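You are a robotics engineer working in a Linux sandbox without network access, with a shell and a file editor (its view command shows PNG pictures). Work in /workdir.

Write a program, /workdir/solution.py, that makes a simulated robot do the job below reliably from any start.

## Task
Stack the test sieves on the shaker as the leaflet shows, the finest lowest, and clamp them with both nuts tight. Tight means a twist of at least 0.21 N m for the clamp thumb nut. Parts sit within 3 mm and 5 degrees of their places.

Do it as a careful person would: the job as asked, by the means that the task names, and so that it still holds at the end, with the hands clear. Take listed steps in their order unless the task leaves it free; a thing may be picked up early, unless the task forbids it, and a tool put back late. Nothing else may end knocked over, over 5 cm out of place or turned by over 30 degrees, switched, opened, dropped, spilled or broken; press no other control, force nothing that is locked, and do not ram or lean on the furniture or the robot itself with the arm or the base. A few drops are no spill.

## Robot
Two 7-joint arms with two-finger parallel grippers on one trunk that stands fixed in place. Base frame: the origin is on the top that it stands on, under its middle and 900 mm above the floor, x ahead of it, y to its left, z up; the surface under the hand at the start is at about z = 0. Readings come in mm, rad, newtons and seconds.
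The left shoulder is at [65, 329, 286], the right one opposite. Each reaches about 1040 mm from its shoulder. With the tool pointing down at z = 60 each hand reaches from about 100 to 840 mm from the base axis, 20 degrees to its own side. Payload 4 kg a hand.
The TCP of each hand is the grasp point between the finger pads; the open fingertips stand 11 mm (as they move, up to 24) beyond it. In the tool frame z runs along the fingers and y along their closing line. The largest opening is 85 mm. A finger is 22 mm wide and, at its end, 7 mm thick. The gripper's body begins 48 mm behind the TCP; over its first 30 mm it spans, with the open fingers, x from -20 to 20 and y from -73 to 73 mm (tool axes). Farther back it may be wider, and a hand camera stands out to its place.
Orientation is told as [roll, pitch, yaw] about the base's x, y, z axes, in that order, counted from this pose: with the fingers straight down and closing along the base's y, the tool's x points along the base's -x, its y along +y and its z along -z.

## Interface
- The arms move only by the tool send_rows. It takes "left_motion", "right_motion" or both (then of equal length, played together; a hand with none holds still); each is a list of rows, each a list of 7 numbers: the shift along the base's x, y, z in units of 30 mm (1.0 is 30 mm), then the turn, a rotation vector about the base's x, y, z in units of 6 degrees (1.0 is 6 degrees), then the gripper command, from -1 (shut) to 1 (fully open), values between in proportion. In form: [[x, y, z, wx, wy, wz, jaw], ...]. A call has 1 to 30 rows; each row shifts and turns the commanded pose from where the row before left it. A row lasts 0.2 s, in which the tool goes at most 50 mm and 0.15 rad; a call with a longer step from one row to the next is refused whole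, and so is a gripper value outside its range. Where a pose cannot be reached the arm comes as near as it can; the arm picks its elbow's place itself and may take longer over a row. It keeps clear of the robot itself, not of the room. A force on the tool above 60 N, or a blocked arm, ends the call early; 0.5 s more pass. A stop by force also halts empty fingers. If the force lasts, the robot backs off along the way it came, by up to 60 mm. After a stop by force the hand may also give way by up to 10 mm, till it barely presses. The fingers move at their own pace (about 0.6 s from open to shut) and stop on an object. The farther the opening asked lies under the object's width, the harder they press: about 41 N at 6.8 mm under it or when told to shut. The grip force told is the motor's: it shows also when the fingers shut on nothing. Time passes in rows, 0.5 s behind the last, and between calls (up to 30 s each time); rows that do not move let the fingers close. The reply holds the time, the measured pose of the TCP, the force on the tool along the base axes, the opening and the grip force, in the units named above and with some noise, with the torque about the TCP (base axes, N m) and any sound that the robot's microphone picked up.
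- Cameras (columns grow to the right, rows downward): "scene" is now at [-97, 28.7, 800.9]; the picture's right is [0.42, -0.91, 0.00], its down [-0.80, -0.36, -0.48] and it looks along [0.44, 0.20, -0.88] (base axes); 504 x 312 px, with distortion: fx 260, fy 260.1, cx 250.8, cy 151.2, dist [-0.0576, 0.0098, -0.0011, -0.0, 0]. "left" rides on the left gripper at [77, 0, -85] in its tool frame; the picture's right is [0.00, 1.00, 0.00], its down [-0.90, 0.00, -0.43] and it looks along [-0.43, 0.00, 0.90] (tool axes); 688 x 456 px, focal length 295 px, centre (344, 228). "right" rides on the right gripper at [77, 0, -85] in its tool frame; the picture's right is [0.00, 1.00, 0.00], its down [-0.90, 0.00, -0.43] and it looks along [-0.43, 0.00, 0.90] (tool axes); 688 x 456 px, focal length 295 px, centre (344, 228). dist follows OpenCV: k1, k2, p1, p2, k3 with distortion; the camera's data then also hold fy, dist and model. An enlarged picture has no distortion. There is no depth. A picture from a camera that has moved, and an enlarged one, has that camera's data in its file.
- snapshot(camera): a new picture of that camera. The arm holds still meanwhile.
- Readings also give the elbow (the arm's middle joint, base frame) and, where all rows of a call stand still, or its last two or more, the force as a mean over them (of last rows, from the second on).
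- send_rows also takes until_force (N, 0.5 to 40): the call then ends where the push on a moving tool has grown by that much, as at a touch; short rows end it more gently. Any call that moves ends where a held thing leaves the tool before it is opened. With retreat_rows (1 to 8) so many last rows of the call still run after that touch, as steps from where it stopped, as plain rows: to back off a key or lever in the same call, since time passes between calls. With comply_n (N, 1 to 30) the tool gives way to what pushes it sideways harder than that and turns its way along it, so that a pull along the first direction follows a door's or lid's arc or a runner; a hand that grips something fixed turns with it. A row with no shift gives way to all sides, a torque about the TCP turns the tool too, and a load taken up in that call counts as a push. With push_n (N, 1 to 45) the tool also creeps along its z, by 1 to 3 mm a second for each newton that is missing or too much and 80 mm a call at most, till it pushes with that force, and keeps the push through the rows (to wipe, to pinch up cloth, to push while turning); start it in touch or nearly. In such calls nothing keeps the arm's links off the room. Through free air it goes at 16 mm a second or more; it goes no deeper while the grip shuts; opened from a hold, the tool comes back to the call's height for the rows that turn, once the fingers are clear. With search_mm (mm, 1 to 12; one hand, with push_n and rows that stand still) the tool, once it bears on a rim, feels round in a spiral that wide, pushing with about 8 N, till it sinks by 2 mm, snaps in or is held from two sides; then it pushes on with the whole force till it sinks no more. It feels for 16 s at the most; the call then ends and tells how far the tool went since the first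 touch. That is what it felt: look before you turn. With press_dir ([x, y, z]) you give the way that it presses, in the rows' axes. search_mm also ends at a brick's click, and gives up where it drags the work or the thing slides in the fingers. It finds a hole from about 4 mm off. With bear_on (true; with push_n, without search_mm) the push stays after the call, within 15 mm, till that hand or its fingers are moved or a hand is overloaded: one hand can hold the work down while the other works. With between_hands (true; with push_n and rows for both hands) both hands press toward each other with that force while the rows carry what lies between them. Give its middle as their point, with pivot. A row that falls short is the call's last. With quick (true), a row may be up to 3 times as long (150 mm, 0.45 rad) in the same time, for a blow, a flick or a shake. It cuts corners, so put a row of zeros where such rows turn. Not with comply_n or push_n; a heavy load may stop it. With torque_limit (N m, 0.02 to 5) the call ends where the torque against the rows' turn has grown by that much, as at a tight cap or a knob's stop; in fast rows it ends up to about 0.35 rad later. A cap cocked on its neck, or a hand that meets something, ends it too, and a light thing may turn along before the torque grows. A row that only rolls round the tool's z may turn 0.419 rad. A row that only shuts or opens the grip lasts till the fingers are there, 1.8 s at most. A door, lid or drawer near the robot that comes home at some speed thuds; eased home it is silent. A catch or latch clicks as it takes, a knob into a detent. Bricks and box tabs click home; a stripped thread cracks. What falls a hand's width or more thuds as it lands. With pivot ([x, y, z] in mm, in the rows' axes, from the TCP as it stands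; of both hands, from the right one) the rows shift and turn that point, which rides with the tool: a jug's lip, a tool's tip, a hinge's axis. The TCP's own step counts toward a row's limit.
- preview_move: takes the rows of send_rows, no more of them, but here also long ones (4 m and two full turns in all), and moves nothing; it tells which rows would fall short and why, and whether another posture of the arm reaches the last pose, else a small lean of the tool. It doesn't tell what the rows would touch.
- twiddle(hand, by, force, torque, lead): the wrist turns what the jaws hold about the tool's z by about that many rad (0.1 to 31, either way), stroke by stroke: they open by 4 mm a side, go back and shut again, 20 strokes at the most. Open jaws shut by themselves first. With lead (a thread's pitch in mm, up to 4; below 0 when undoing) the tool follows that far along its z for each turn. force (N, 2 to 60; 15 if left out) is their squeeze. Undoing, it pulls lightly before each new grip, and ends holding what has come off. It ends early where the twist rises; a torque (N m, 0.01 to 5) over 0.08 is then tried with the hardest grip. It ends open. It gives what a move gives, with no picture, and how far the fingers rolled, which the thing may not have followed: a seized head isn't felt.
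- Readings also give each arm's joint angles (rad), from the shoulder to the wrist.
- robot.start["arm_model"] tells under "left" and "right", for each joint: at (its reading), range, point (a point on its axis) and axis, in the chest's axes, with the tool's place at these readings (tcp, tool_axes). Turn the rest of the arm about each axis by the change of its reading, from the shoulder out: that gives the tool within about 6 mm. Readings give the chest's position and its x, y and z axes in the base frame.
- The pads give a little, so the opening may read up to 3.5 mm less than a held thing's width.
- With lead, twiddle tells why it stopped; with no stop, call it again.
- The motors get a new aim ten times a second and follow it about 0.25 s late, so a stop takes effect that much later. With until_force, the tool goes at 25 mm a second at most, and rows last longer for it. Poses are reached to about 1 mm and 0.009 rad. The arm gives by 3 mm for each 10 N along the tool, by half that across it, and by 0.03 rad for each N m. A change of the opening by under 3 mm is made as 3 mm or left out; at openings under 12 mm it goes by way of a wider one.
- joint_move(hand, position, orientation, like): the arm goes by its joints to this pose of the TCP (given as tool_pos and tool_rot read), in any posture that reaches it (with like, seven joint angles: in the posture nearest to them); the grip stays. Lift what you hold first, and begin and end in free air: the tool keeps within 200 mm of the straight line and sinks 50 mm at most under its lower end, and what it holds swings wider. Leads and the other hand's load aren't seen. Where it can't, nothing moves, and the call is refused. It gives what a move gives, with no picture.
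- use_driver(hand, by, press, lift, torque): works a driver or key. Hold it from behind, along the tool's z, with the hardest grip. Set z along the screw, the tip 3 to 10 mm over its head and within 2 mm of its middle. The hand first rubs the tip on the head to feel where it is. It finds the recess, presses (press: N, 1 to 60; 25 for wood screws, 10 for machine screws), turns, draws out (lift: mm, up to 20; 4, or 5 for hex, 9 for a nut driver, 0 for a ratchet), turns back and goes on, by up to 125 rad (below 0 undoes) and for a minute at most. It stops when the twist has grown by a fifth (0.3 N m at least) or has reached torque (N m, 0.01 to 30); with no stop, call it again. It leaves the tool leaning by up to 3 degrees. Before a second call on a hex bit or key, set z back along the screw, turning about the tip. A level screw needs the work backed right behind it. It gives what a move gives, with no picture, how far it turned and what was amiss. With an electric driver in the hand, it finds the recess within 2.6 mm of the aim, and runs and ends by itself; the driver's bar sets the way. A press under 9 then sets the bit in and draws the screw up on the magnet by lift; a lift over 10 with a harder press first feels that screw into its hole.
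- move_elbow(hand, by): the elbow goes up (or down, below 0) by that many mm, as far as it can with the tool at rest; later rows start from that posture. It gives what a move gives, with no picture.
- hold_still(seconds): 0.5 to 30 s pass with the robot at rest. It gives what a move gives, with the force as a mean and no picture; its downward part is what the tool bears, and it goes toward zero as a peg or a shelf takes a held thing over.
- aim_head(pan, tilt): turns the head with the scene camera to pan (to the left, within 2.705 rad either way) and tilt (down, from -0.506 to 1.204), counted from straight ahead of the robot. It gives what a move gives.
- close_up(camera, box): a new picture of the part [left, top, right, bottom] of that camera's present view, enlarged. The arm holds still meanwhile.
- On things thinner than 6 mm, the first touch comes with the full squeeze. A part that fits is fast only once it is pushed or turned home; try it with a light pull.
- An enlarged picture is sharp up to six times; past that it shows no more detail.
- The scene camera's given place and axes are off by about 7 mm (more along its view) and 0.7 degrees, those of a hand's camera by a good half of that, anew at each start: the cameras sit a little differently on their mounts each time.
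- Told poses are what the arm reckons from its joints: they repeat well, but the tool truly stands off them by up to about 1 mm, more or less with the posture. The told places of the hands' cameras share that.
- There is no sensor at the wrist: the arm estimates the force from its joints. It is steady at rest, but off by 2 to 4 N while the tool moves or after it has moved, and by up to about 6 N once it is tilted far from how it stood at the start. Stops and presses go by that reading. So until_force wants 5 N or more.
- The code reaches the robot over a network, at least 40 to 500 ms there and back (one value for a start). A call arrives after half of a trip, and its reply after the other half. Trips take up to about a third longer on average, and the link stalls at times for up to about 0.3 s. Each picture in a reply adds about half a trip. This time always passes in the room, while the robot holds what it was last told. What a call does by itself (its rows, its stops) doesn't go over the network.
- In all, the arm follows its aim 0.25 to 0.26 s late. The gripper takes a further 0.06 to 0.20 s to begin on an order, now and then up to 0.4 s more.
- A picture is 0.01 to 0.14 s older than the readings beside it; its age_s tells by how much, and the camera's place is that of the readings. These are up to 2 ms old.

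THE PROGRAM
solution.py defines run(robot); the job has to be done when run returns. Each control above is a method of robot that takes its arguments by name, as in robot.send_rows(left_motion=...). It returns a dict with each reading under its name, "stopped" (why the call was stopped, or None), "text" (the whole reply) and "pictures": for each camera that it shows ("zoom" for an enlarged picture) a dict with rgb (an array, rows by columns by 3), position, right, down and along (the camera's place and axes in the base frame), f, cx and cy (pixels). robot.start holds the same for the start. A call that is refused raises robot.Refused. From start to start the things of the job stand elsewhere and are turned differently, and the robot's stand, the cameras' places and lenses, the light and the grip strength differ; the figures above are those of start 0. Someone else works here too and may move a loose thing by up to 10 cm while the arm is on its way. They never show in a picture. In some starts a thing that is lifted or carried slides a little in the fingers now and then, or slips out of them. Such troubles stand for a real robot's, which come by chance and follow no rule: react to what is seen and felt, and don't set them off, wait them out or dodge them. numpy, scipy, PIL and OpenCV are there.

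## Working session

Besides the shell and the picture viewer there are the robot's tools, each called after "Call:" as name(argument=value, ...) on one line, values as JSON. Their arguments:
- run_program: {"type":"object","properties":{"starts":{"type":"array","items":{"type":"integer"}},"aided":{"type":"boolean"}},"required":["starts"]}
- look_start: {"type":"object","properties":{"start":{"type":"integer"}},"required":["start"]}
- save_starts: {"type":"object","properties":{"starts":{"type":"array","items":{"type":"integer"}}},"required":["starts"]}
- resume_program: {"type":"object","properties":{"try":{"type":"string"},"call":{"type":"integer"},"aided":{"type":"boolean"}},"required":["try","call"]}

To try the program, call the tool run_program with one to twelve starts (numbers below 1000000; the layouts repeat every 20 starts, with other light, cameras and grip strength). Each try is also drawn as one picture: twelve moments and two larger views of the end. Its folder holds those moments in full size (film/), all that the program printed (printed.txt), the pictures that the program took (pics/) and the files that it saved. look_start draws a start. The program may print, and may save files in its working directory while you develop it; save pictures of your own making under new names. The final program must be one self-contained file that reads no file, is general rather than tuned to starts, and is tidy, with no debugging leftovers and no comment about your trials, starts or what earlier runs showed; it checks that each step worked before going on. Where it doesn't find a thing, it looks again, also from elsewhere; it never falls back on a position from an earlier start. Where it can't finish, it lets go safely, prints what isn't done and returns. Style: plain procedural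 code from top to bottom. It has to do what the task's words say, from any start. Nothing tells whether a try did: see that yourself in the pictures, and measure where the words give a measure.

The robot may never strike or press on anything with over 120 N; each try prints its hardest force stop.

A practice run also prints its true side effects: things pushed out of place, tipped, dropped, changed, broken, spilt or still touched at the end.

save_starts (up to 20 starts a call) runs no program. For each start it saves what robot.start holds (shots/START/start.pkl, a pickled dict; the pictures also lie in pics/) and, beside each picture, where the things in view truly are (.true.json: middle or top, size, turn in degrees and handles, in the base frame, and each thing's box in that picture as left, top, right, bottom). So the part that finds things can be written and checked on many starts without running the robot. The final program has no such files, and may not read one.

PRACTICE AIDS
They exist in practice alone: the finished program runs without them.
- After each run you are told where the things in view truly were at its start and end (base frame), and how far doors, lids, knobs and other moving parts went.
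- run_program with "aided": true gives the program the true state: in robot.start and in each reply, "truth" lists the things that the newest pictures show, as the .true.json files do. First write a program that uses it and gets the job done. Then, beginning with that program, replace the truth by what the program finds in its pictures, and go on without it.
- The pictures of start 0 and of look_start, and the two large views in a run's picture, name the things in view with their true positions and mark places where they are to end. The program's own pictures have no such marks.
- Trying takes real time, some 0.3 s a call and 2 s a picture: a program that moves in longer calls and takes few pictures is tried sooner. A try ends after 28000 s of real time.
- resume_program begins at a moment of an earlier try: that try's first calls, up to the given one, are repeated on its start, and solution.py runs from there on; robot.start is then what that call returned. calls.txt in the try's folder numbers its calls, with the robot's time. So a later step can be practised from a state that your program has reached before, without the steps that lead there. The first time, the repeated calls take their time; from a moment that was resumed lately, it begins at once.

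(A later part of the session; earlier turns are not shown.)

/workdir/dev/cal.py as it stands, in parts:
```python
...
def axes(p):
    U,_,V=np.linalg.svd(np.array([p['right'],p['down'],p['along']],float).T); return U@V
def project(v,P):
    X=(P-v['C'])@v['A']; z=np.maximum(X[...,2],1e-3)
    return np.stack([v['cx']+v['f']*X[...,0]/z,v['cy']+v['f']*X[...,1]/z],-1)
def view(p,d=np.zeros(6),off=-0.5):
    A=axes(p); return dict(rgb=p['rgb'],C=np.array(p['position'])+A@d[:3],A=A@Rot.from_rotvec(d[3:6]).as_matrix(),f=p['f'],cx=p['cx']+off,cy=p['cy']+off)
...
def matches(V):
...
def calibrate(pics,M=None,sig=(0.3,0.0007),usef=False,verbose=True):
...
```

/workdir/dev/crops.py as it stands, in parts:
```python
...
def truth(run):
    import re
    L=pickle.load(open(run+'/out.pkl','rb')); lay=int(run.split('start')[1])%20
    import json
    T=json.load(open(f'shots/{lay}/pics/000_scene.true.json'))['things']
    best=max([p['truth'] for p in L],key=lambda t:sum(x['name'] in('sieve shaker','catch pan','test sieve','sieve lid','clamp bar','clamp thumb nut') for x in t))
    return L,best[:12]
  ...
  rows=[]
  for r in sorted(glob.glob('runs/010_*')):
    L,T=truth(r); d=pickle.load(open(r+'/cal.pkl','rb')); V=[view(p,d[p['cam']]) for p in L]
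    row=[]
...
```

View /tmp/m.png

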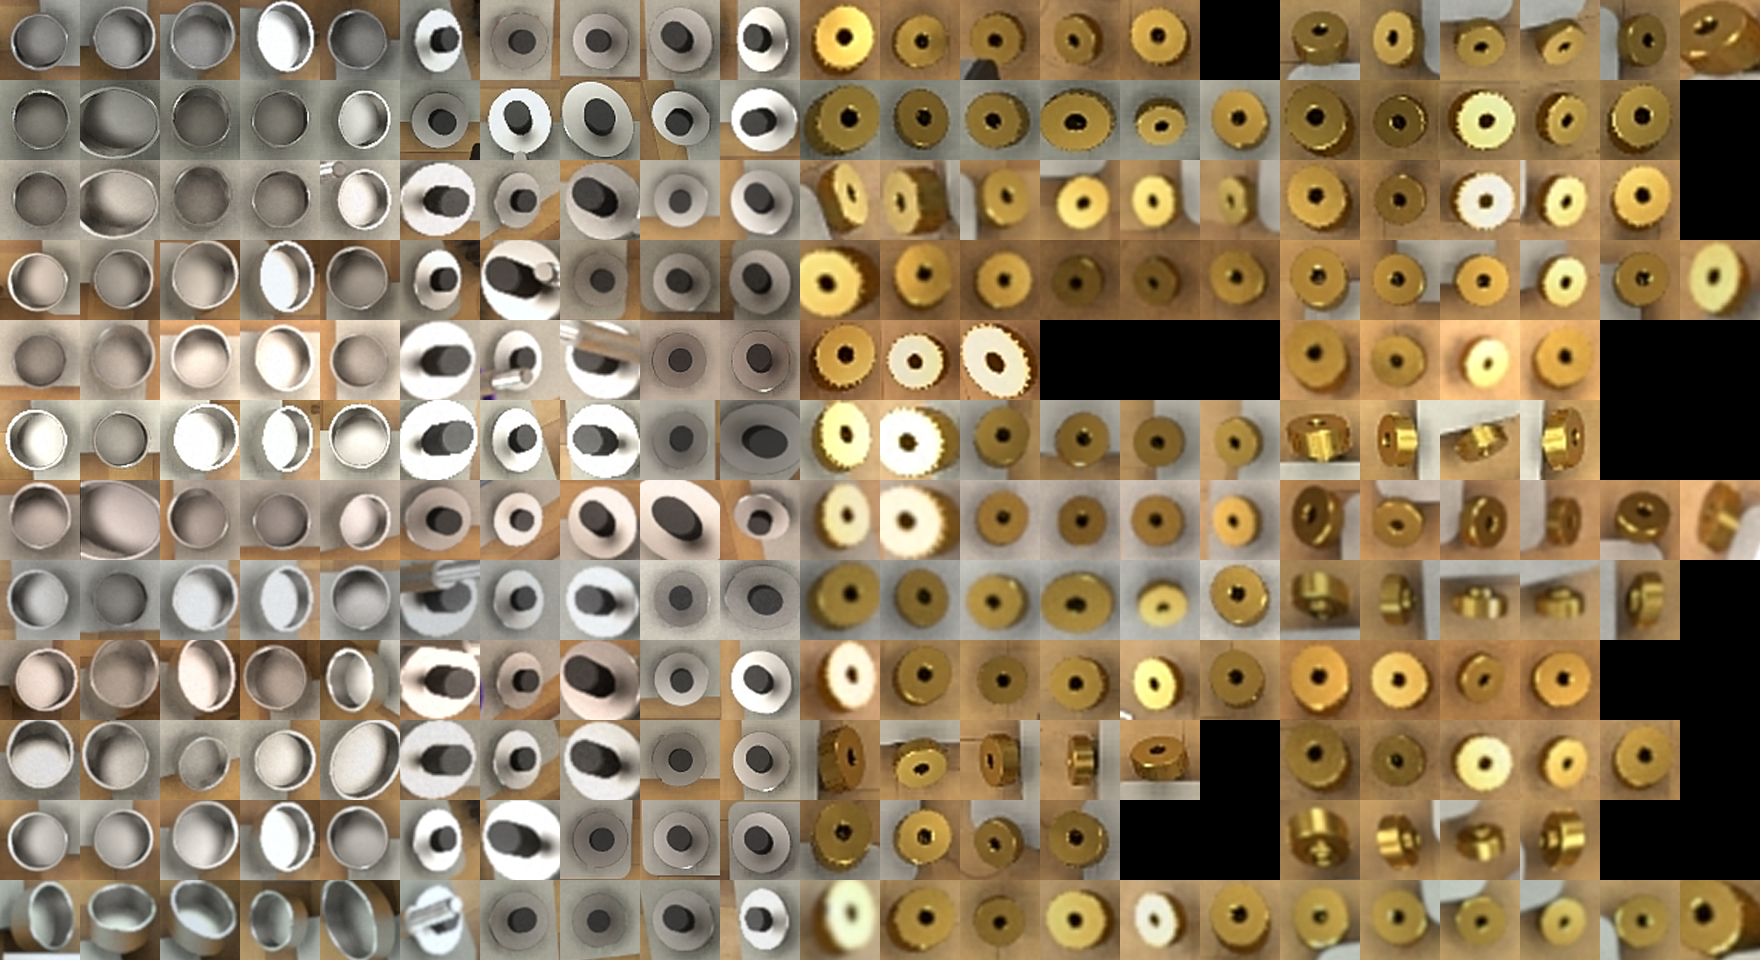

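```bash
cd /workdir; cat > dev/stats.py <<'E'
import sys,glob; sys.path.insert(0,'dev')
from crops import *
for r in sorted(glob.glob('runs/010_*')):
    L,T=truth(r); d=pickle.load(open(r+'/cal.pkl','rb')); V=[view(p,d[p['cam']]) for p in L]
    B=[t for p in L for t in p['truth'] if t['name']=='sieve board'][0]
    Rb=Rot.from_euler('z',B['yaw'],degrees=True).as_matrix(); g=np.random.default_rng(0)
    Pb=(g.uniform(-1,1,(3000,3))*[300,120,0])@Rb.T+[*B['centre'][:2],12]
    Pw=(g.uniform(-1,1,(3000,3))*[250,25,0]+[0,-165,0])@Rb.T+[*B['centre'][:2],0]
    def samp(v,P):
        u=np.round(project(v,P)).astype(int); ok=(u[:,0]>0)&(u[:,0]<688)&(u[:,1]>0)&(u[:,1]<265)
        return v['rgb'][u[ok,1],u[ok,0]].astype(np.float32)
    W=[np.median(samp(v,Pb),0) for v in V]
    print(r[-2:],'f',L[0]['f'],L[8]['f'],[k for k in L[0] if 'dist' in k],'G',[int(w[1]) for w in W],W[0],W[7])
    def hsv(P):
        c=np.vstack([samp(v,P)/w for v,w in zip(V,W)]).astype(np.float32)
        h=cv2.cvtColor(c[None],cv2.COLOR_RGB2HSV)[0]; h[h[:,0]>330,0]-=360; return h
    h=hsv(Pw); s='   wood '+str(np.percentile(h,[15,50,85],axis=0).T.round(2).tolist()).replace('000000','')[:0]+' '.join('%.0f/%.2f/%.2f'%tuple(x) for x in np.percentile(h,[10,50,90],axis=0))
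    a=np.linspace(0,6.28,60)
    for k in range(2,8):
        if T[k]['tilt']: s+=' |  --'; continue
        h=hsv(np.c_[27.6*np.cos(a),27.6*np.sin(a),0*a+12]+T[k]['centre']); s+=' | %.0f/%.2f/%.2f'%tuple(np.median(h,0))
    for k in (10,11):
        h=hsv(np.c_[10*np.cos(a),10*np.sin(a),0*a+5]+T[k]['centre']); s+=' | n %.0f/%.2f/%.2f'%tuple(np.median(h,0))
    h=hsv(np.c_[42*np.cos(a),42*np.sin(a),0*a+46]+[*T[0]['centre'][:2],0]); s+=' | sh %.0f/%.2f/%.2f'%tuple(np.median(h,0))
    h=hsv(np.c_[9*np.cos(a),9*np.sin(a),0*a+5]+T[9]['centre']); s+=' | bar %.2f'%np.median(h,0)[2]
    print(s)
E
python3 dev/stats.py
```

```text
20 f 294.9 294.9 [] G [148, 136, 132, 146, 148, 140, 134, 163, 170, 156, 162, 158, 157, 139] [149. 148. 142.] [171. 163. 151.]
   wood 32/0.41/1.04 34/0.44/1.17 36/0.47/1.23 | 260/0.48/0.84 | 220/0.61/0.98 | 130/0.42/0.72 | 45/0.60/1.31 | 24/0.65/1.08 | 2/0.59/0.99 | n 43/0.62/1.12 | n 40/0.63/0.82 | sh 215/0.26/0.72 | bar 0.32
21 f 294.9 294.9 [] G [136, 123, 140, 146, 142, 143, 115, 150, 164, 180, 166, 158, 168, 161] [137. 136. 124.] [155. 150. 139.]
   wood 32/0.39/0.67 34/0.44/1.11 119/0.50/1.24 | 259/0.46/0.84 | 219/0.65/1.00 |  -- | 46/0.60/1.42 | 24/0.67/1.11 | 3/0.67/1.05 | n 41/0.63/0.98 | n 42/0.62/1.04 | sh 213/0.27/0.77 | bar 0.32
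23 f 294.9 294.9 [] G [152, 154, 159, 156, 166, 168, 132, 166, 165, 172, 161, 149, 174, 176] [160. 152. 140.] [172. 166. 155.]
   wood 33/0.42/1.05 34/0.45/1.17 35/0.47/1.26 | 259/0.44/0.80 | 219/0.61/1.18 | 132/0.42/0.77 | 47/0.61/1.36 | 28/0.62/1.38 | 3/0.59/1.21 | n 44/0.54/1.24 | n 45/0.56/1.40 | sh 215/0.25/0.79 | bar 0.32
24 f 294.9 294.9 [] G [163, 145, 159, 149, 147, 156, 149, 148, 142, 122, 122, 126, 138, 130] [173. 163. 145.] [160. 148. 129.]
   wood 32/0.41/0.83 34/0.45/1.12 36/0.49/1.21 | 260/0.46/0.87 |  -- | 130/0.41/0.67 | 47/0.57/1.29 | 22/0.63/1.06 | 2/0.55/1.10 | n 42/0.61/1.09 | n 42/0.60/1.39 | sh 215/0.27/0.76 | bar 0.31
25 f 294.9 294.9 [] G [173, 189, 194, 202, 206, 227, 175, 160, 166, 147, 158, 154, 158, 153] [187. 173. 157.] [178. 160. 145.]
   wood 32/0.41/0.81 34/0.45/1.05 36/0.51/1.20 | 260/0.46/0.80 | 219/0.57/0.99 | 130/0.45/0.68 |  -- | 26/0.66/1.11 | 2/0.52/1.07 | n 92/0.14/1.34 | n 42/0.62/0.96 | sh 215/0.25/0.77 | bar 0.31
26 f 294.9 294.9 [] G [194, 189, 207, 209, 189, 222, 171, 162, 152, 172, 165, 168, 187, 148] [199.5 194.  177. ] [167. 162. 152.]
   wood 33/0.41/0.72 35/0.44/1.02 111/0.49/1.13 | 261/0.43/0.90 | 219/0.61/0.93 |  -- | 50/0.50/1.30 | 25/0.65/1.10 | 3/0.58/1.11 | n 42/0.63/0.89 | n 37/0.66/0.70 | sh 214/0.26/0.76 | bar 0.31
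27 f 294.9 294.9 [] G [156, 148, 170, 161, 151, 174, 147, 174, 185, 173, 178, 166, 194, 180] [171. 156. 142.] [186. 174. 163.]
   wood 33/0.41/0.90 34/0.44/1.10 36/0.47/1.20 | 262/0.41/0.97 | 221/0.59/0.98 | 131/0.45/0.90 | 45/0.52/1.22 | 23/0.60/1.09 | 3/0.60/1.05 | n 41/0.62/0.82 | n 39/0.69/0.69 | sh 215/0.26/0.76 | bar 0.31
31 f 294.9 294.9 [] G [146, 144, 154, 167, 161, 175, 146, 183, 171, 206, 177, 176, 178, 181] [148. 146. 140.] [189.  183.5 175. ]
   wood 32/0.41/0.97 34/0.44/1.13 35/0.47/1.23 | 260/0.41/0.88 | 220/0.62/1.02 | 132/0.50/0.70 | 48/0.51/1.14 | 28/0.54/1.18 | 2/0.52/1.08 | n 42/0.62/0.93 | n 39/0.57/0.80 | sh 214/0.26/0.80 | bar 0.32
32 f 294.9 294.9 [] G [165, 157, 153, 157, 158, 168, 157, 163, 183, 178, 160, 165, 167, 147] [182. 165. 147.] [168. 163. 150.]
   wood 31/0.38/0.59 34/0.45/1.04 123/0.49/1.15 | 259/0.46/0.83 | 221/0.61/0.88 | 130/0.46/0.79 | 47/0.60/1.26 | 24/0.67/1.07 |  -- | n 41/0.62/1.00 | n 42/0.61/1.18 | sh 215/0.24/0.73 | bar 0.27
35 f 294.9 294.9 [] G [146, 147, 165, 157, 163, 188, 149, 153, 167, 172, 170, 156, 181, 142] [152. 146. 133.] [162. 153. 138.]
   wood 32/0.40/0.91 34/0.44/1.06 36/0.48/1.17 | 261/0.45/0.85 | 220/0.59/1.02 | 133/0.45/0.82 | 48/0.59/1.38 | 25/0.66/1.10 |  -- | n 38/0.67/0.78 | n 42/0.63/0.93 | sh 214/0.26/0.75 | bar 0.30
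38 f 294.9 294.9 [] G [171, 168, 185, 174, 163, 188, 165, 154, 153, 166, 147, 157, 160, 146] [174. 171. 161.] [160. 154. 143.]
   wood 32/0.41/0.80 34/0.45/1.01 36/0.49/1.09 | 260/0.46/0.78 | 220/0.60/0.88 | 134/0.47/0.99 | 47/0.56/1.32 | 25/0.68/1.08 | 3/0.60/1.11 | n 41/0.64/0.79 | n 39/0.76/0.62 | sh 214/0.26/0.70 | bar 0.27
39 f 294.9 294.9 [] G [154, 159, 171, 157, 143, 183, 149, 159, 158, 152, 147, 161, 162, 156] [152. 154. 148.] [162. 159. 146.]
   wood 33/0.41/0.94 34/0.44/1.13 36/0.47/1.22 | 259/0.42/0.90 | 221/0.61/1.05 | 133/0.43/0.78 | 46/0.54/1.26 | 26/0.66/1.27 | 2/0.55/1.01 | n 45/0.51/1.41 | n 42/0.61/1.14 | sh 214/0.27/0.77 | bar 0.31
```

```bash
cd /workdir; python3 - <<'E'
import pickle,cv2,numpy as np
L=pickle.load(open('runs/008_start2/out.pkl','rb'))
print([(i,p['tag'],p['cam'][0],int(p['f'])) for i,p in enumerate(L)])
E
```

```text
[(0, '', 's', 279), (1, '', 's', 279), (2, 'held', 'r', 294), (3, 'over', 'r', 294), (4, 'hover', 'r', 294), (5, 'after', 'r', 294), (6, '', 's', 279), (7, 'held', 'l', 294), (8, 'over', 'l', 294), (9, 'hover', 'l', 294), (10, 'after', 'l', 294), (11, '', 's', 279), (12, 'held', 'l', 294), (13, 'over', 'l', 294), (14, 'hover', 'l', 294), (15, 'after', 'l', 294), (16, '', 's', 279), (17, 'held', 'r', 294), (18, 'over', 'r', 294), (19, 'hover', 'r', 294), (20, 'after', 'r', 294), (21, '', 's', 279), (22, 'held', 'r', 294), (23, 'over', 'r', 294), (24, 'hover', 'r', 294), (25, 'after', 'r', 294), (26, '', 's', 279), (27, 'held', 'r', 294), (28, 'over', 'r', 294), (29, 'hover', 'r', 294), (30, 'after', 'r', 294), (31, '', 's', 279), (32, 'held', 'l', 294), (33, 'over', 'l', 294), (34, 'hover', 'l', 294), (35, 'after', 'l', 294), (36, '', 's', 279), (37, 'held', 'l', 294), (38, 'over', 'l', 294), (39, 'hover', 'l', 294), (40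, 'after', 'l', 294), (41, 'bar', 'r', 294), (42, 'barheld', 'r', 294), (43, 'barside', 'r', 294), (44, 'barover', 'r', 294), (45, 'barafter', 'r', 294), (46, 'nut', 'r', 294), (47, 'nutover', 'r', 294), (48, 'nutover', 'r', 294)]
```

```bash
cd /workdir; python3 - <<'E'
import pickle,cv2,numpy as np
L=pickle.load(open('runs/008_start2/out.pkl','rb'))
im=[cv2.resize(L[i]['rgb'],None,fx=.9,fy=.9,interpolation=cv2.INTER_AREA) for i in (2,18,37,41,42,43,46,47,48)]
cv2.imwrite('/tmp/m.png',np.vstack([np.hstack(im[i:i+3]) for i in (0,3,6)])[...,::-1])
E
```

```text
(no output)
```

View /tmp/m.png

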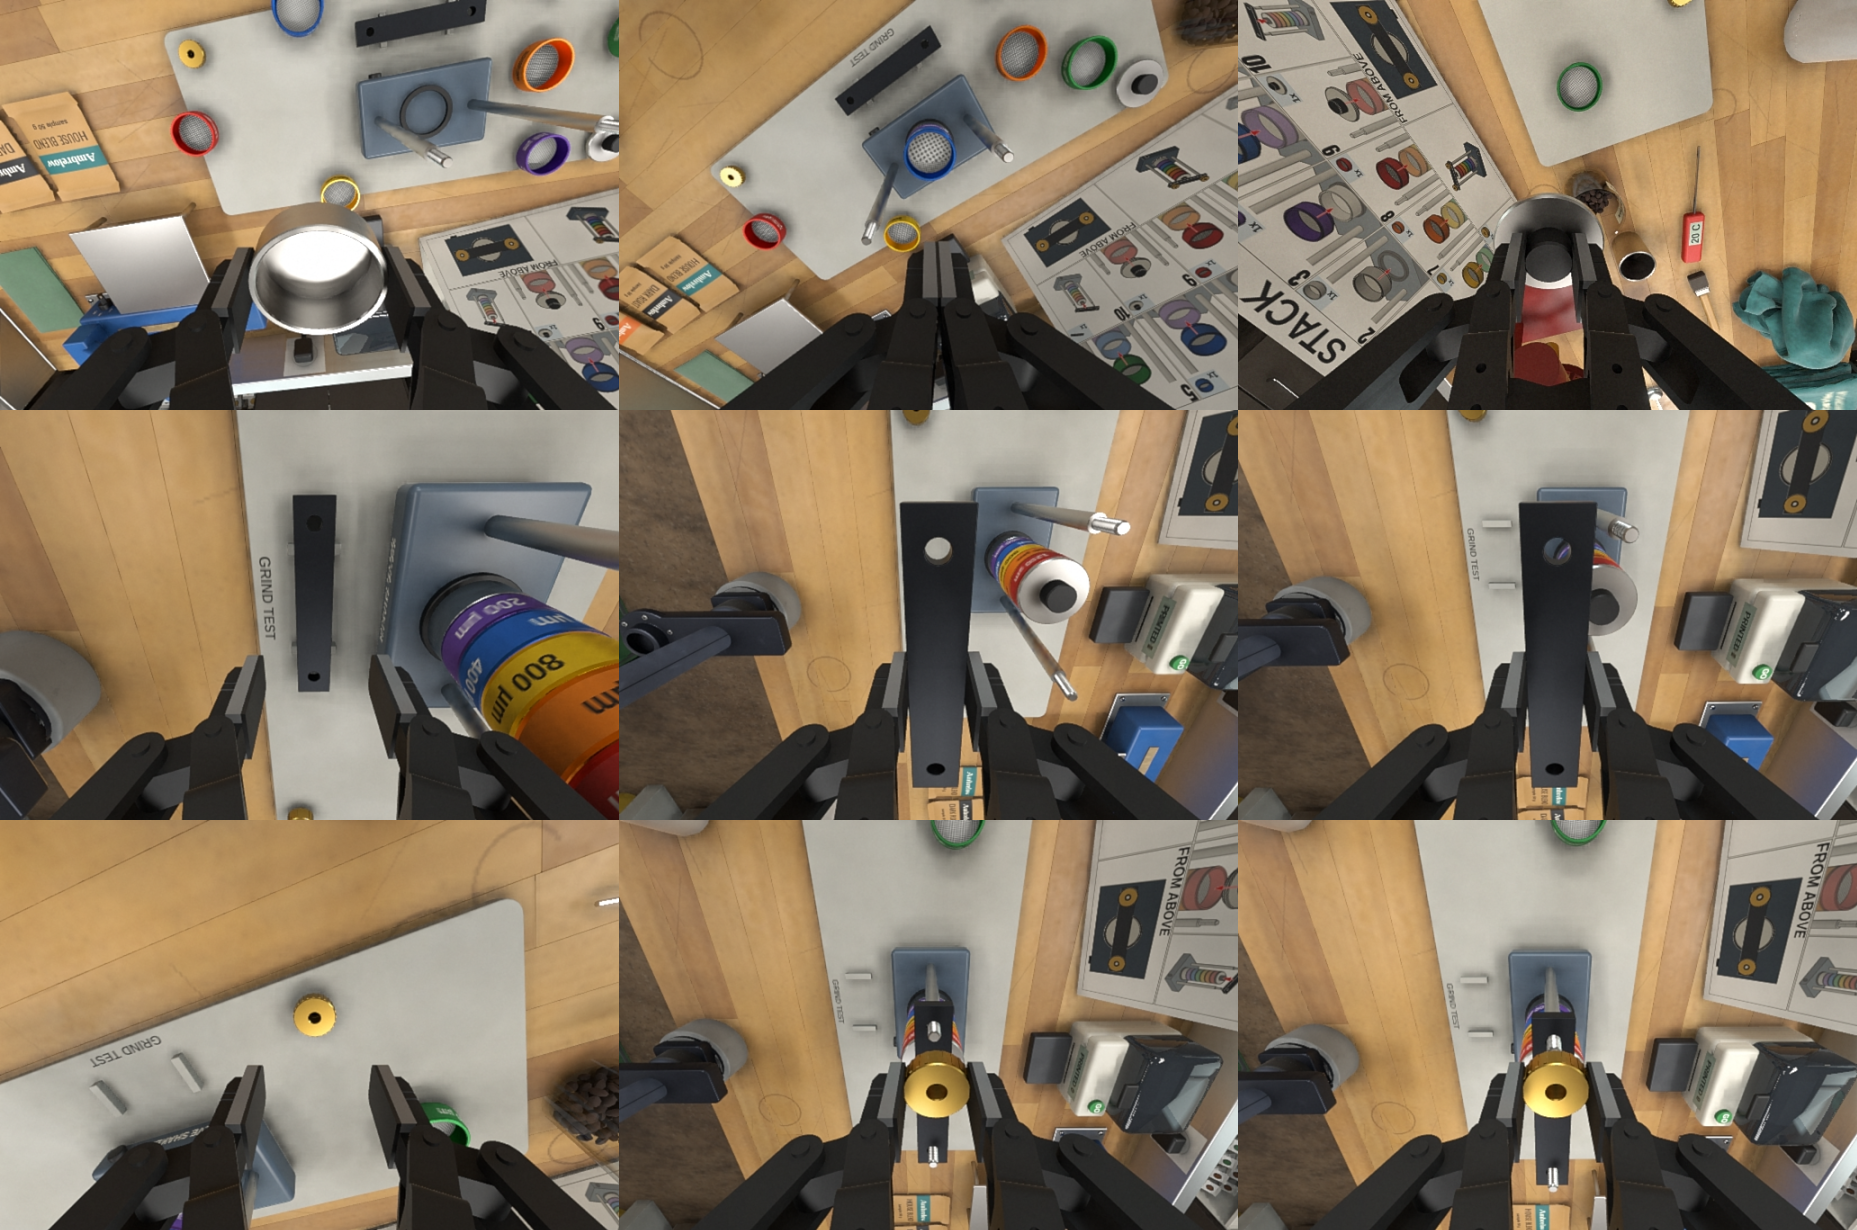

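```bash
cd /workdir; cat > dev/cal2.py <<'E'
import sys,glob; sys.path.insert(0,'dev')
from cal import *
M0=np.array([[0,-.9028,-.4301],[1,0,0],[0,-.4301,.9028]])
for r in sorted(glob.glob('runs/010_*')):
    L=pickle.load(open(r+'/out.pkl','rb'))
    m=np.array([np.r_[p['pose'][1].T@(np.array(p['position'])-p['pose'][0]),Rot.from_matrix(M0.T@p['pose'][1].T@axes(p)).as_rotvec()*1000] for p in L])
    print(r[-2:],m[:7].mean(0),m[7:].mean(0),m.std(0))
    if r[-2:] in('27','23','21','31','32'):
        Mm=matches([view(p) for p in L]); d,P=calibrate(L,Mm,usef=True)
        for nm,lo,hi in(('table',-5,5),('board',8,16)):
            Q=P[(P[:,2]>lo)&(P[:,2]<hi)]; c=np.linalg.lstsq(np.c_[Q[:,:2]-[300,30],0*Q[:,0]+1],Q[:,2],rcond=None)[0]; print('   ',nm,len(Q),c*[1000,1000,1],np.median(Q[:,2]))
E
python3 dev/cal2.py | cut -c1-220
```

```text
20 [ 76.54  -0.19 -83.74  -0.21   0.39  -0.96] [ 76.81   0.09 -84.33  -0.21  -0.15  -0.73] [0.48 0.44 0.35 0.72 0.65 0.46]
21 [ 76.58  -0.12 -84.07  -0.03   0.37  -0.91] [ 76.79   0.03 -84.37  -0.65   0.31  -0.7 ] [0.33 0.26 0.19 0.71 0.67 0.68]
n 3447 med 0.211 R [-3.43  0.64  1.06 -1.22 -2.5  -1.88 -2.05] L [ 2.78  0.48  2.3  -7.09 -1.24  2.48 -2.36] sd [0.25 0.26 1.07 0.59 0.5  0.65 2.29] view rms [0.32 0.25 0.4  0.32 0.41 0.4 ]
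  table z mode -1.375
    table 350 [ 3.09 -0.87 -0.06] -0.521307608726687
    board 588 [ 2.69  3.34 12.02] 11.306465766508524
23 [ 77.14  -0.04 -83.53  -0.19  -0.26   0.91] [ 76.87   0.11 -84.39  -0.25  -0.14   1.4 ] [0.35 0.37 0.47 0.68 0.77 0.78]
n 3712 med 0.206 R [ 0.32  4.94 -7.51 -1.75 -2.04 -0.94 -0.26] L [-1.32  3.71 -3.82  8.07  1.88  3.68  0.37] sd [0.25 0.29 0.99 0.62 0.51 0.68 2.21] view rms [0.37 0.37 0.38 0.39 0.47 0.49]
  table z mode 1.125
    table 261 [0.62 0.04 0.74] 0.9252146218460098
    board 744 [-2.41  1.94 12.25] 12.14986572444252
24 [ 76.75  -0.03 -83.82  -0.57   0.4   -0.66] [ 76.79   0.08 -84.47  -0.19   0.11  -1.1 ] [0.35 0.33 0.42 0.84 0.75 0.45]
25 [ 76.72   0.02 -83.96   0.15   0.29  -1.14] [ 78.03   0.03 -83.82  -0.46   0.2   -1.1 ] [0.71 0.27 0.22 1.03 1.15 0.55]
26 [ 76.61  -0.12 -83.83   0.01  -0.16  -0.18] [ 76.74   0.03 -84.28  -0.41  -0.29   0.52] [0.31 0.34 0.27 0.67 0.5  0.56]
27 [ 76.71  -0.16 -83.76  -0.36   0.08  -1.  ] [ 77.02   0.09 -84.36  -0.59   0.31  -0.82] [0.42 0.35 0.35 0.67 0.68 0.83]
n 4463 med 0.206 R [-2.29  2.54 -1.01 -1.14 -1.27  4.24 -1.04] L [-1.9   0.52  0.65  2.38 -2.28  0.38  1.  ] sd [0.21 0.27 0.92 0.57 0.45 0.66 1.88] view rms [0.33 0.22 0.46 0.27 0.46 0.33]
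  table z mode 2.625
    table 480 [ 0.73 -1.18  0.09] 0.161543308068957
    board 1198 [ 0.06  2.97 11.36] 11.014599522005255
31 [ 76.73  -0.22 -83.85   0.09  -0.    -0.42] [ 77.05  -0.07 -84.35  -0.61   0.45  -0.26] [0.37 0.5  0.32 1.19 1.31 0.87]
n 3967 med 0.23 R [ 0.64  0.55  0.07  5.27 -1.33 -4.59 -2.09] L [ 1.98  1.68  7.11  2.98  2.7  -8.43  1.33] sd [0.22 0.25 0.89 0.53 0.45 0.67 1.89] view rms [0.49 0.81 0.58 1.01 0.65 0.67]
  table z mode 0.625
    table 233 [-1.    0.61  1.11] 1.0833041445744698
    board 946 [-2.35  3.28 12.37] 12.40457087320678
32 [ 76.82  -0.01 -83.93  -0.19   0.19  -1.38] [ 76.78  -0.02 -84.53  -0.25   0.14  -1.42] [0.31 0.37 0.36 0.93 1.08 0.59]
n 4086 med 0.209 R [ 2.63 -2.99  3.91  4.73  1.34  0.7   0.04] L [ 2.98 -0.14  0.36  5.48 -0.56  0.67 -1.36] sd [0.21 0.28 0.94 0.61 0.46 0.67 2.04] view rms [0.59 0.82 0.48 0.83 0.81 0.51]
  table z mode 0.875
    table 217 [0.38 0.08 0.85] 0.984213731239663
    board 1086 [-2.49  3.75 12.53] 12.596379430720418
35 [ 76.64  -0.03 -84.1    0.06  -0.18   0.86] [ 76.8   -0.08 -84.46  -0.38  -0.05   0.1 ] [0.25 0.37 0.25 1.28 1.23 0.73]
38 [ 76.65  -0.08 -84.05  -0.24   0.19  -0.37] [ 76.73   0.15 -84.4   -0.17   0.24   0.1 ] [0.29 0.3  0.24 0.52 0.69 0.73]
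39 [ 76.61  -0.03 -83.8   -0.13   0.3    0.55] [ 76.86  -0.04 -84.33  -0.36   0.21   0.04] [0.42 0.43 0.36 0.63 0.64 0.61]
```

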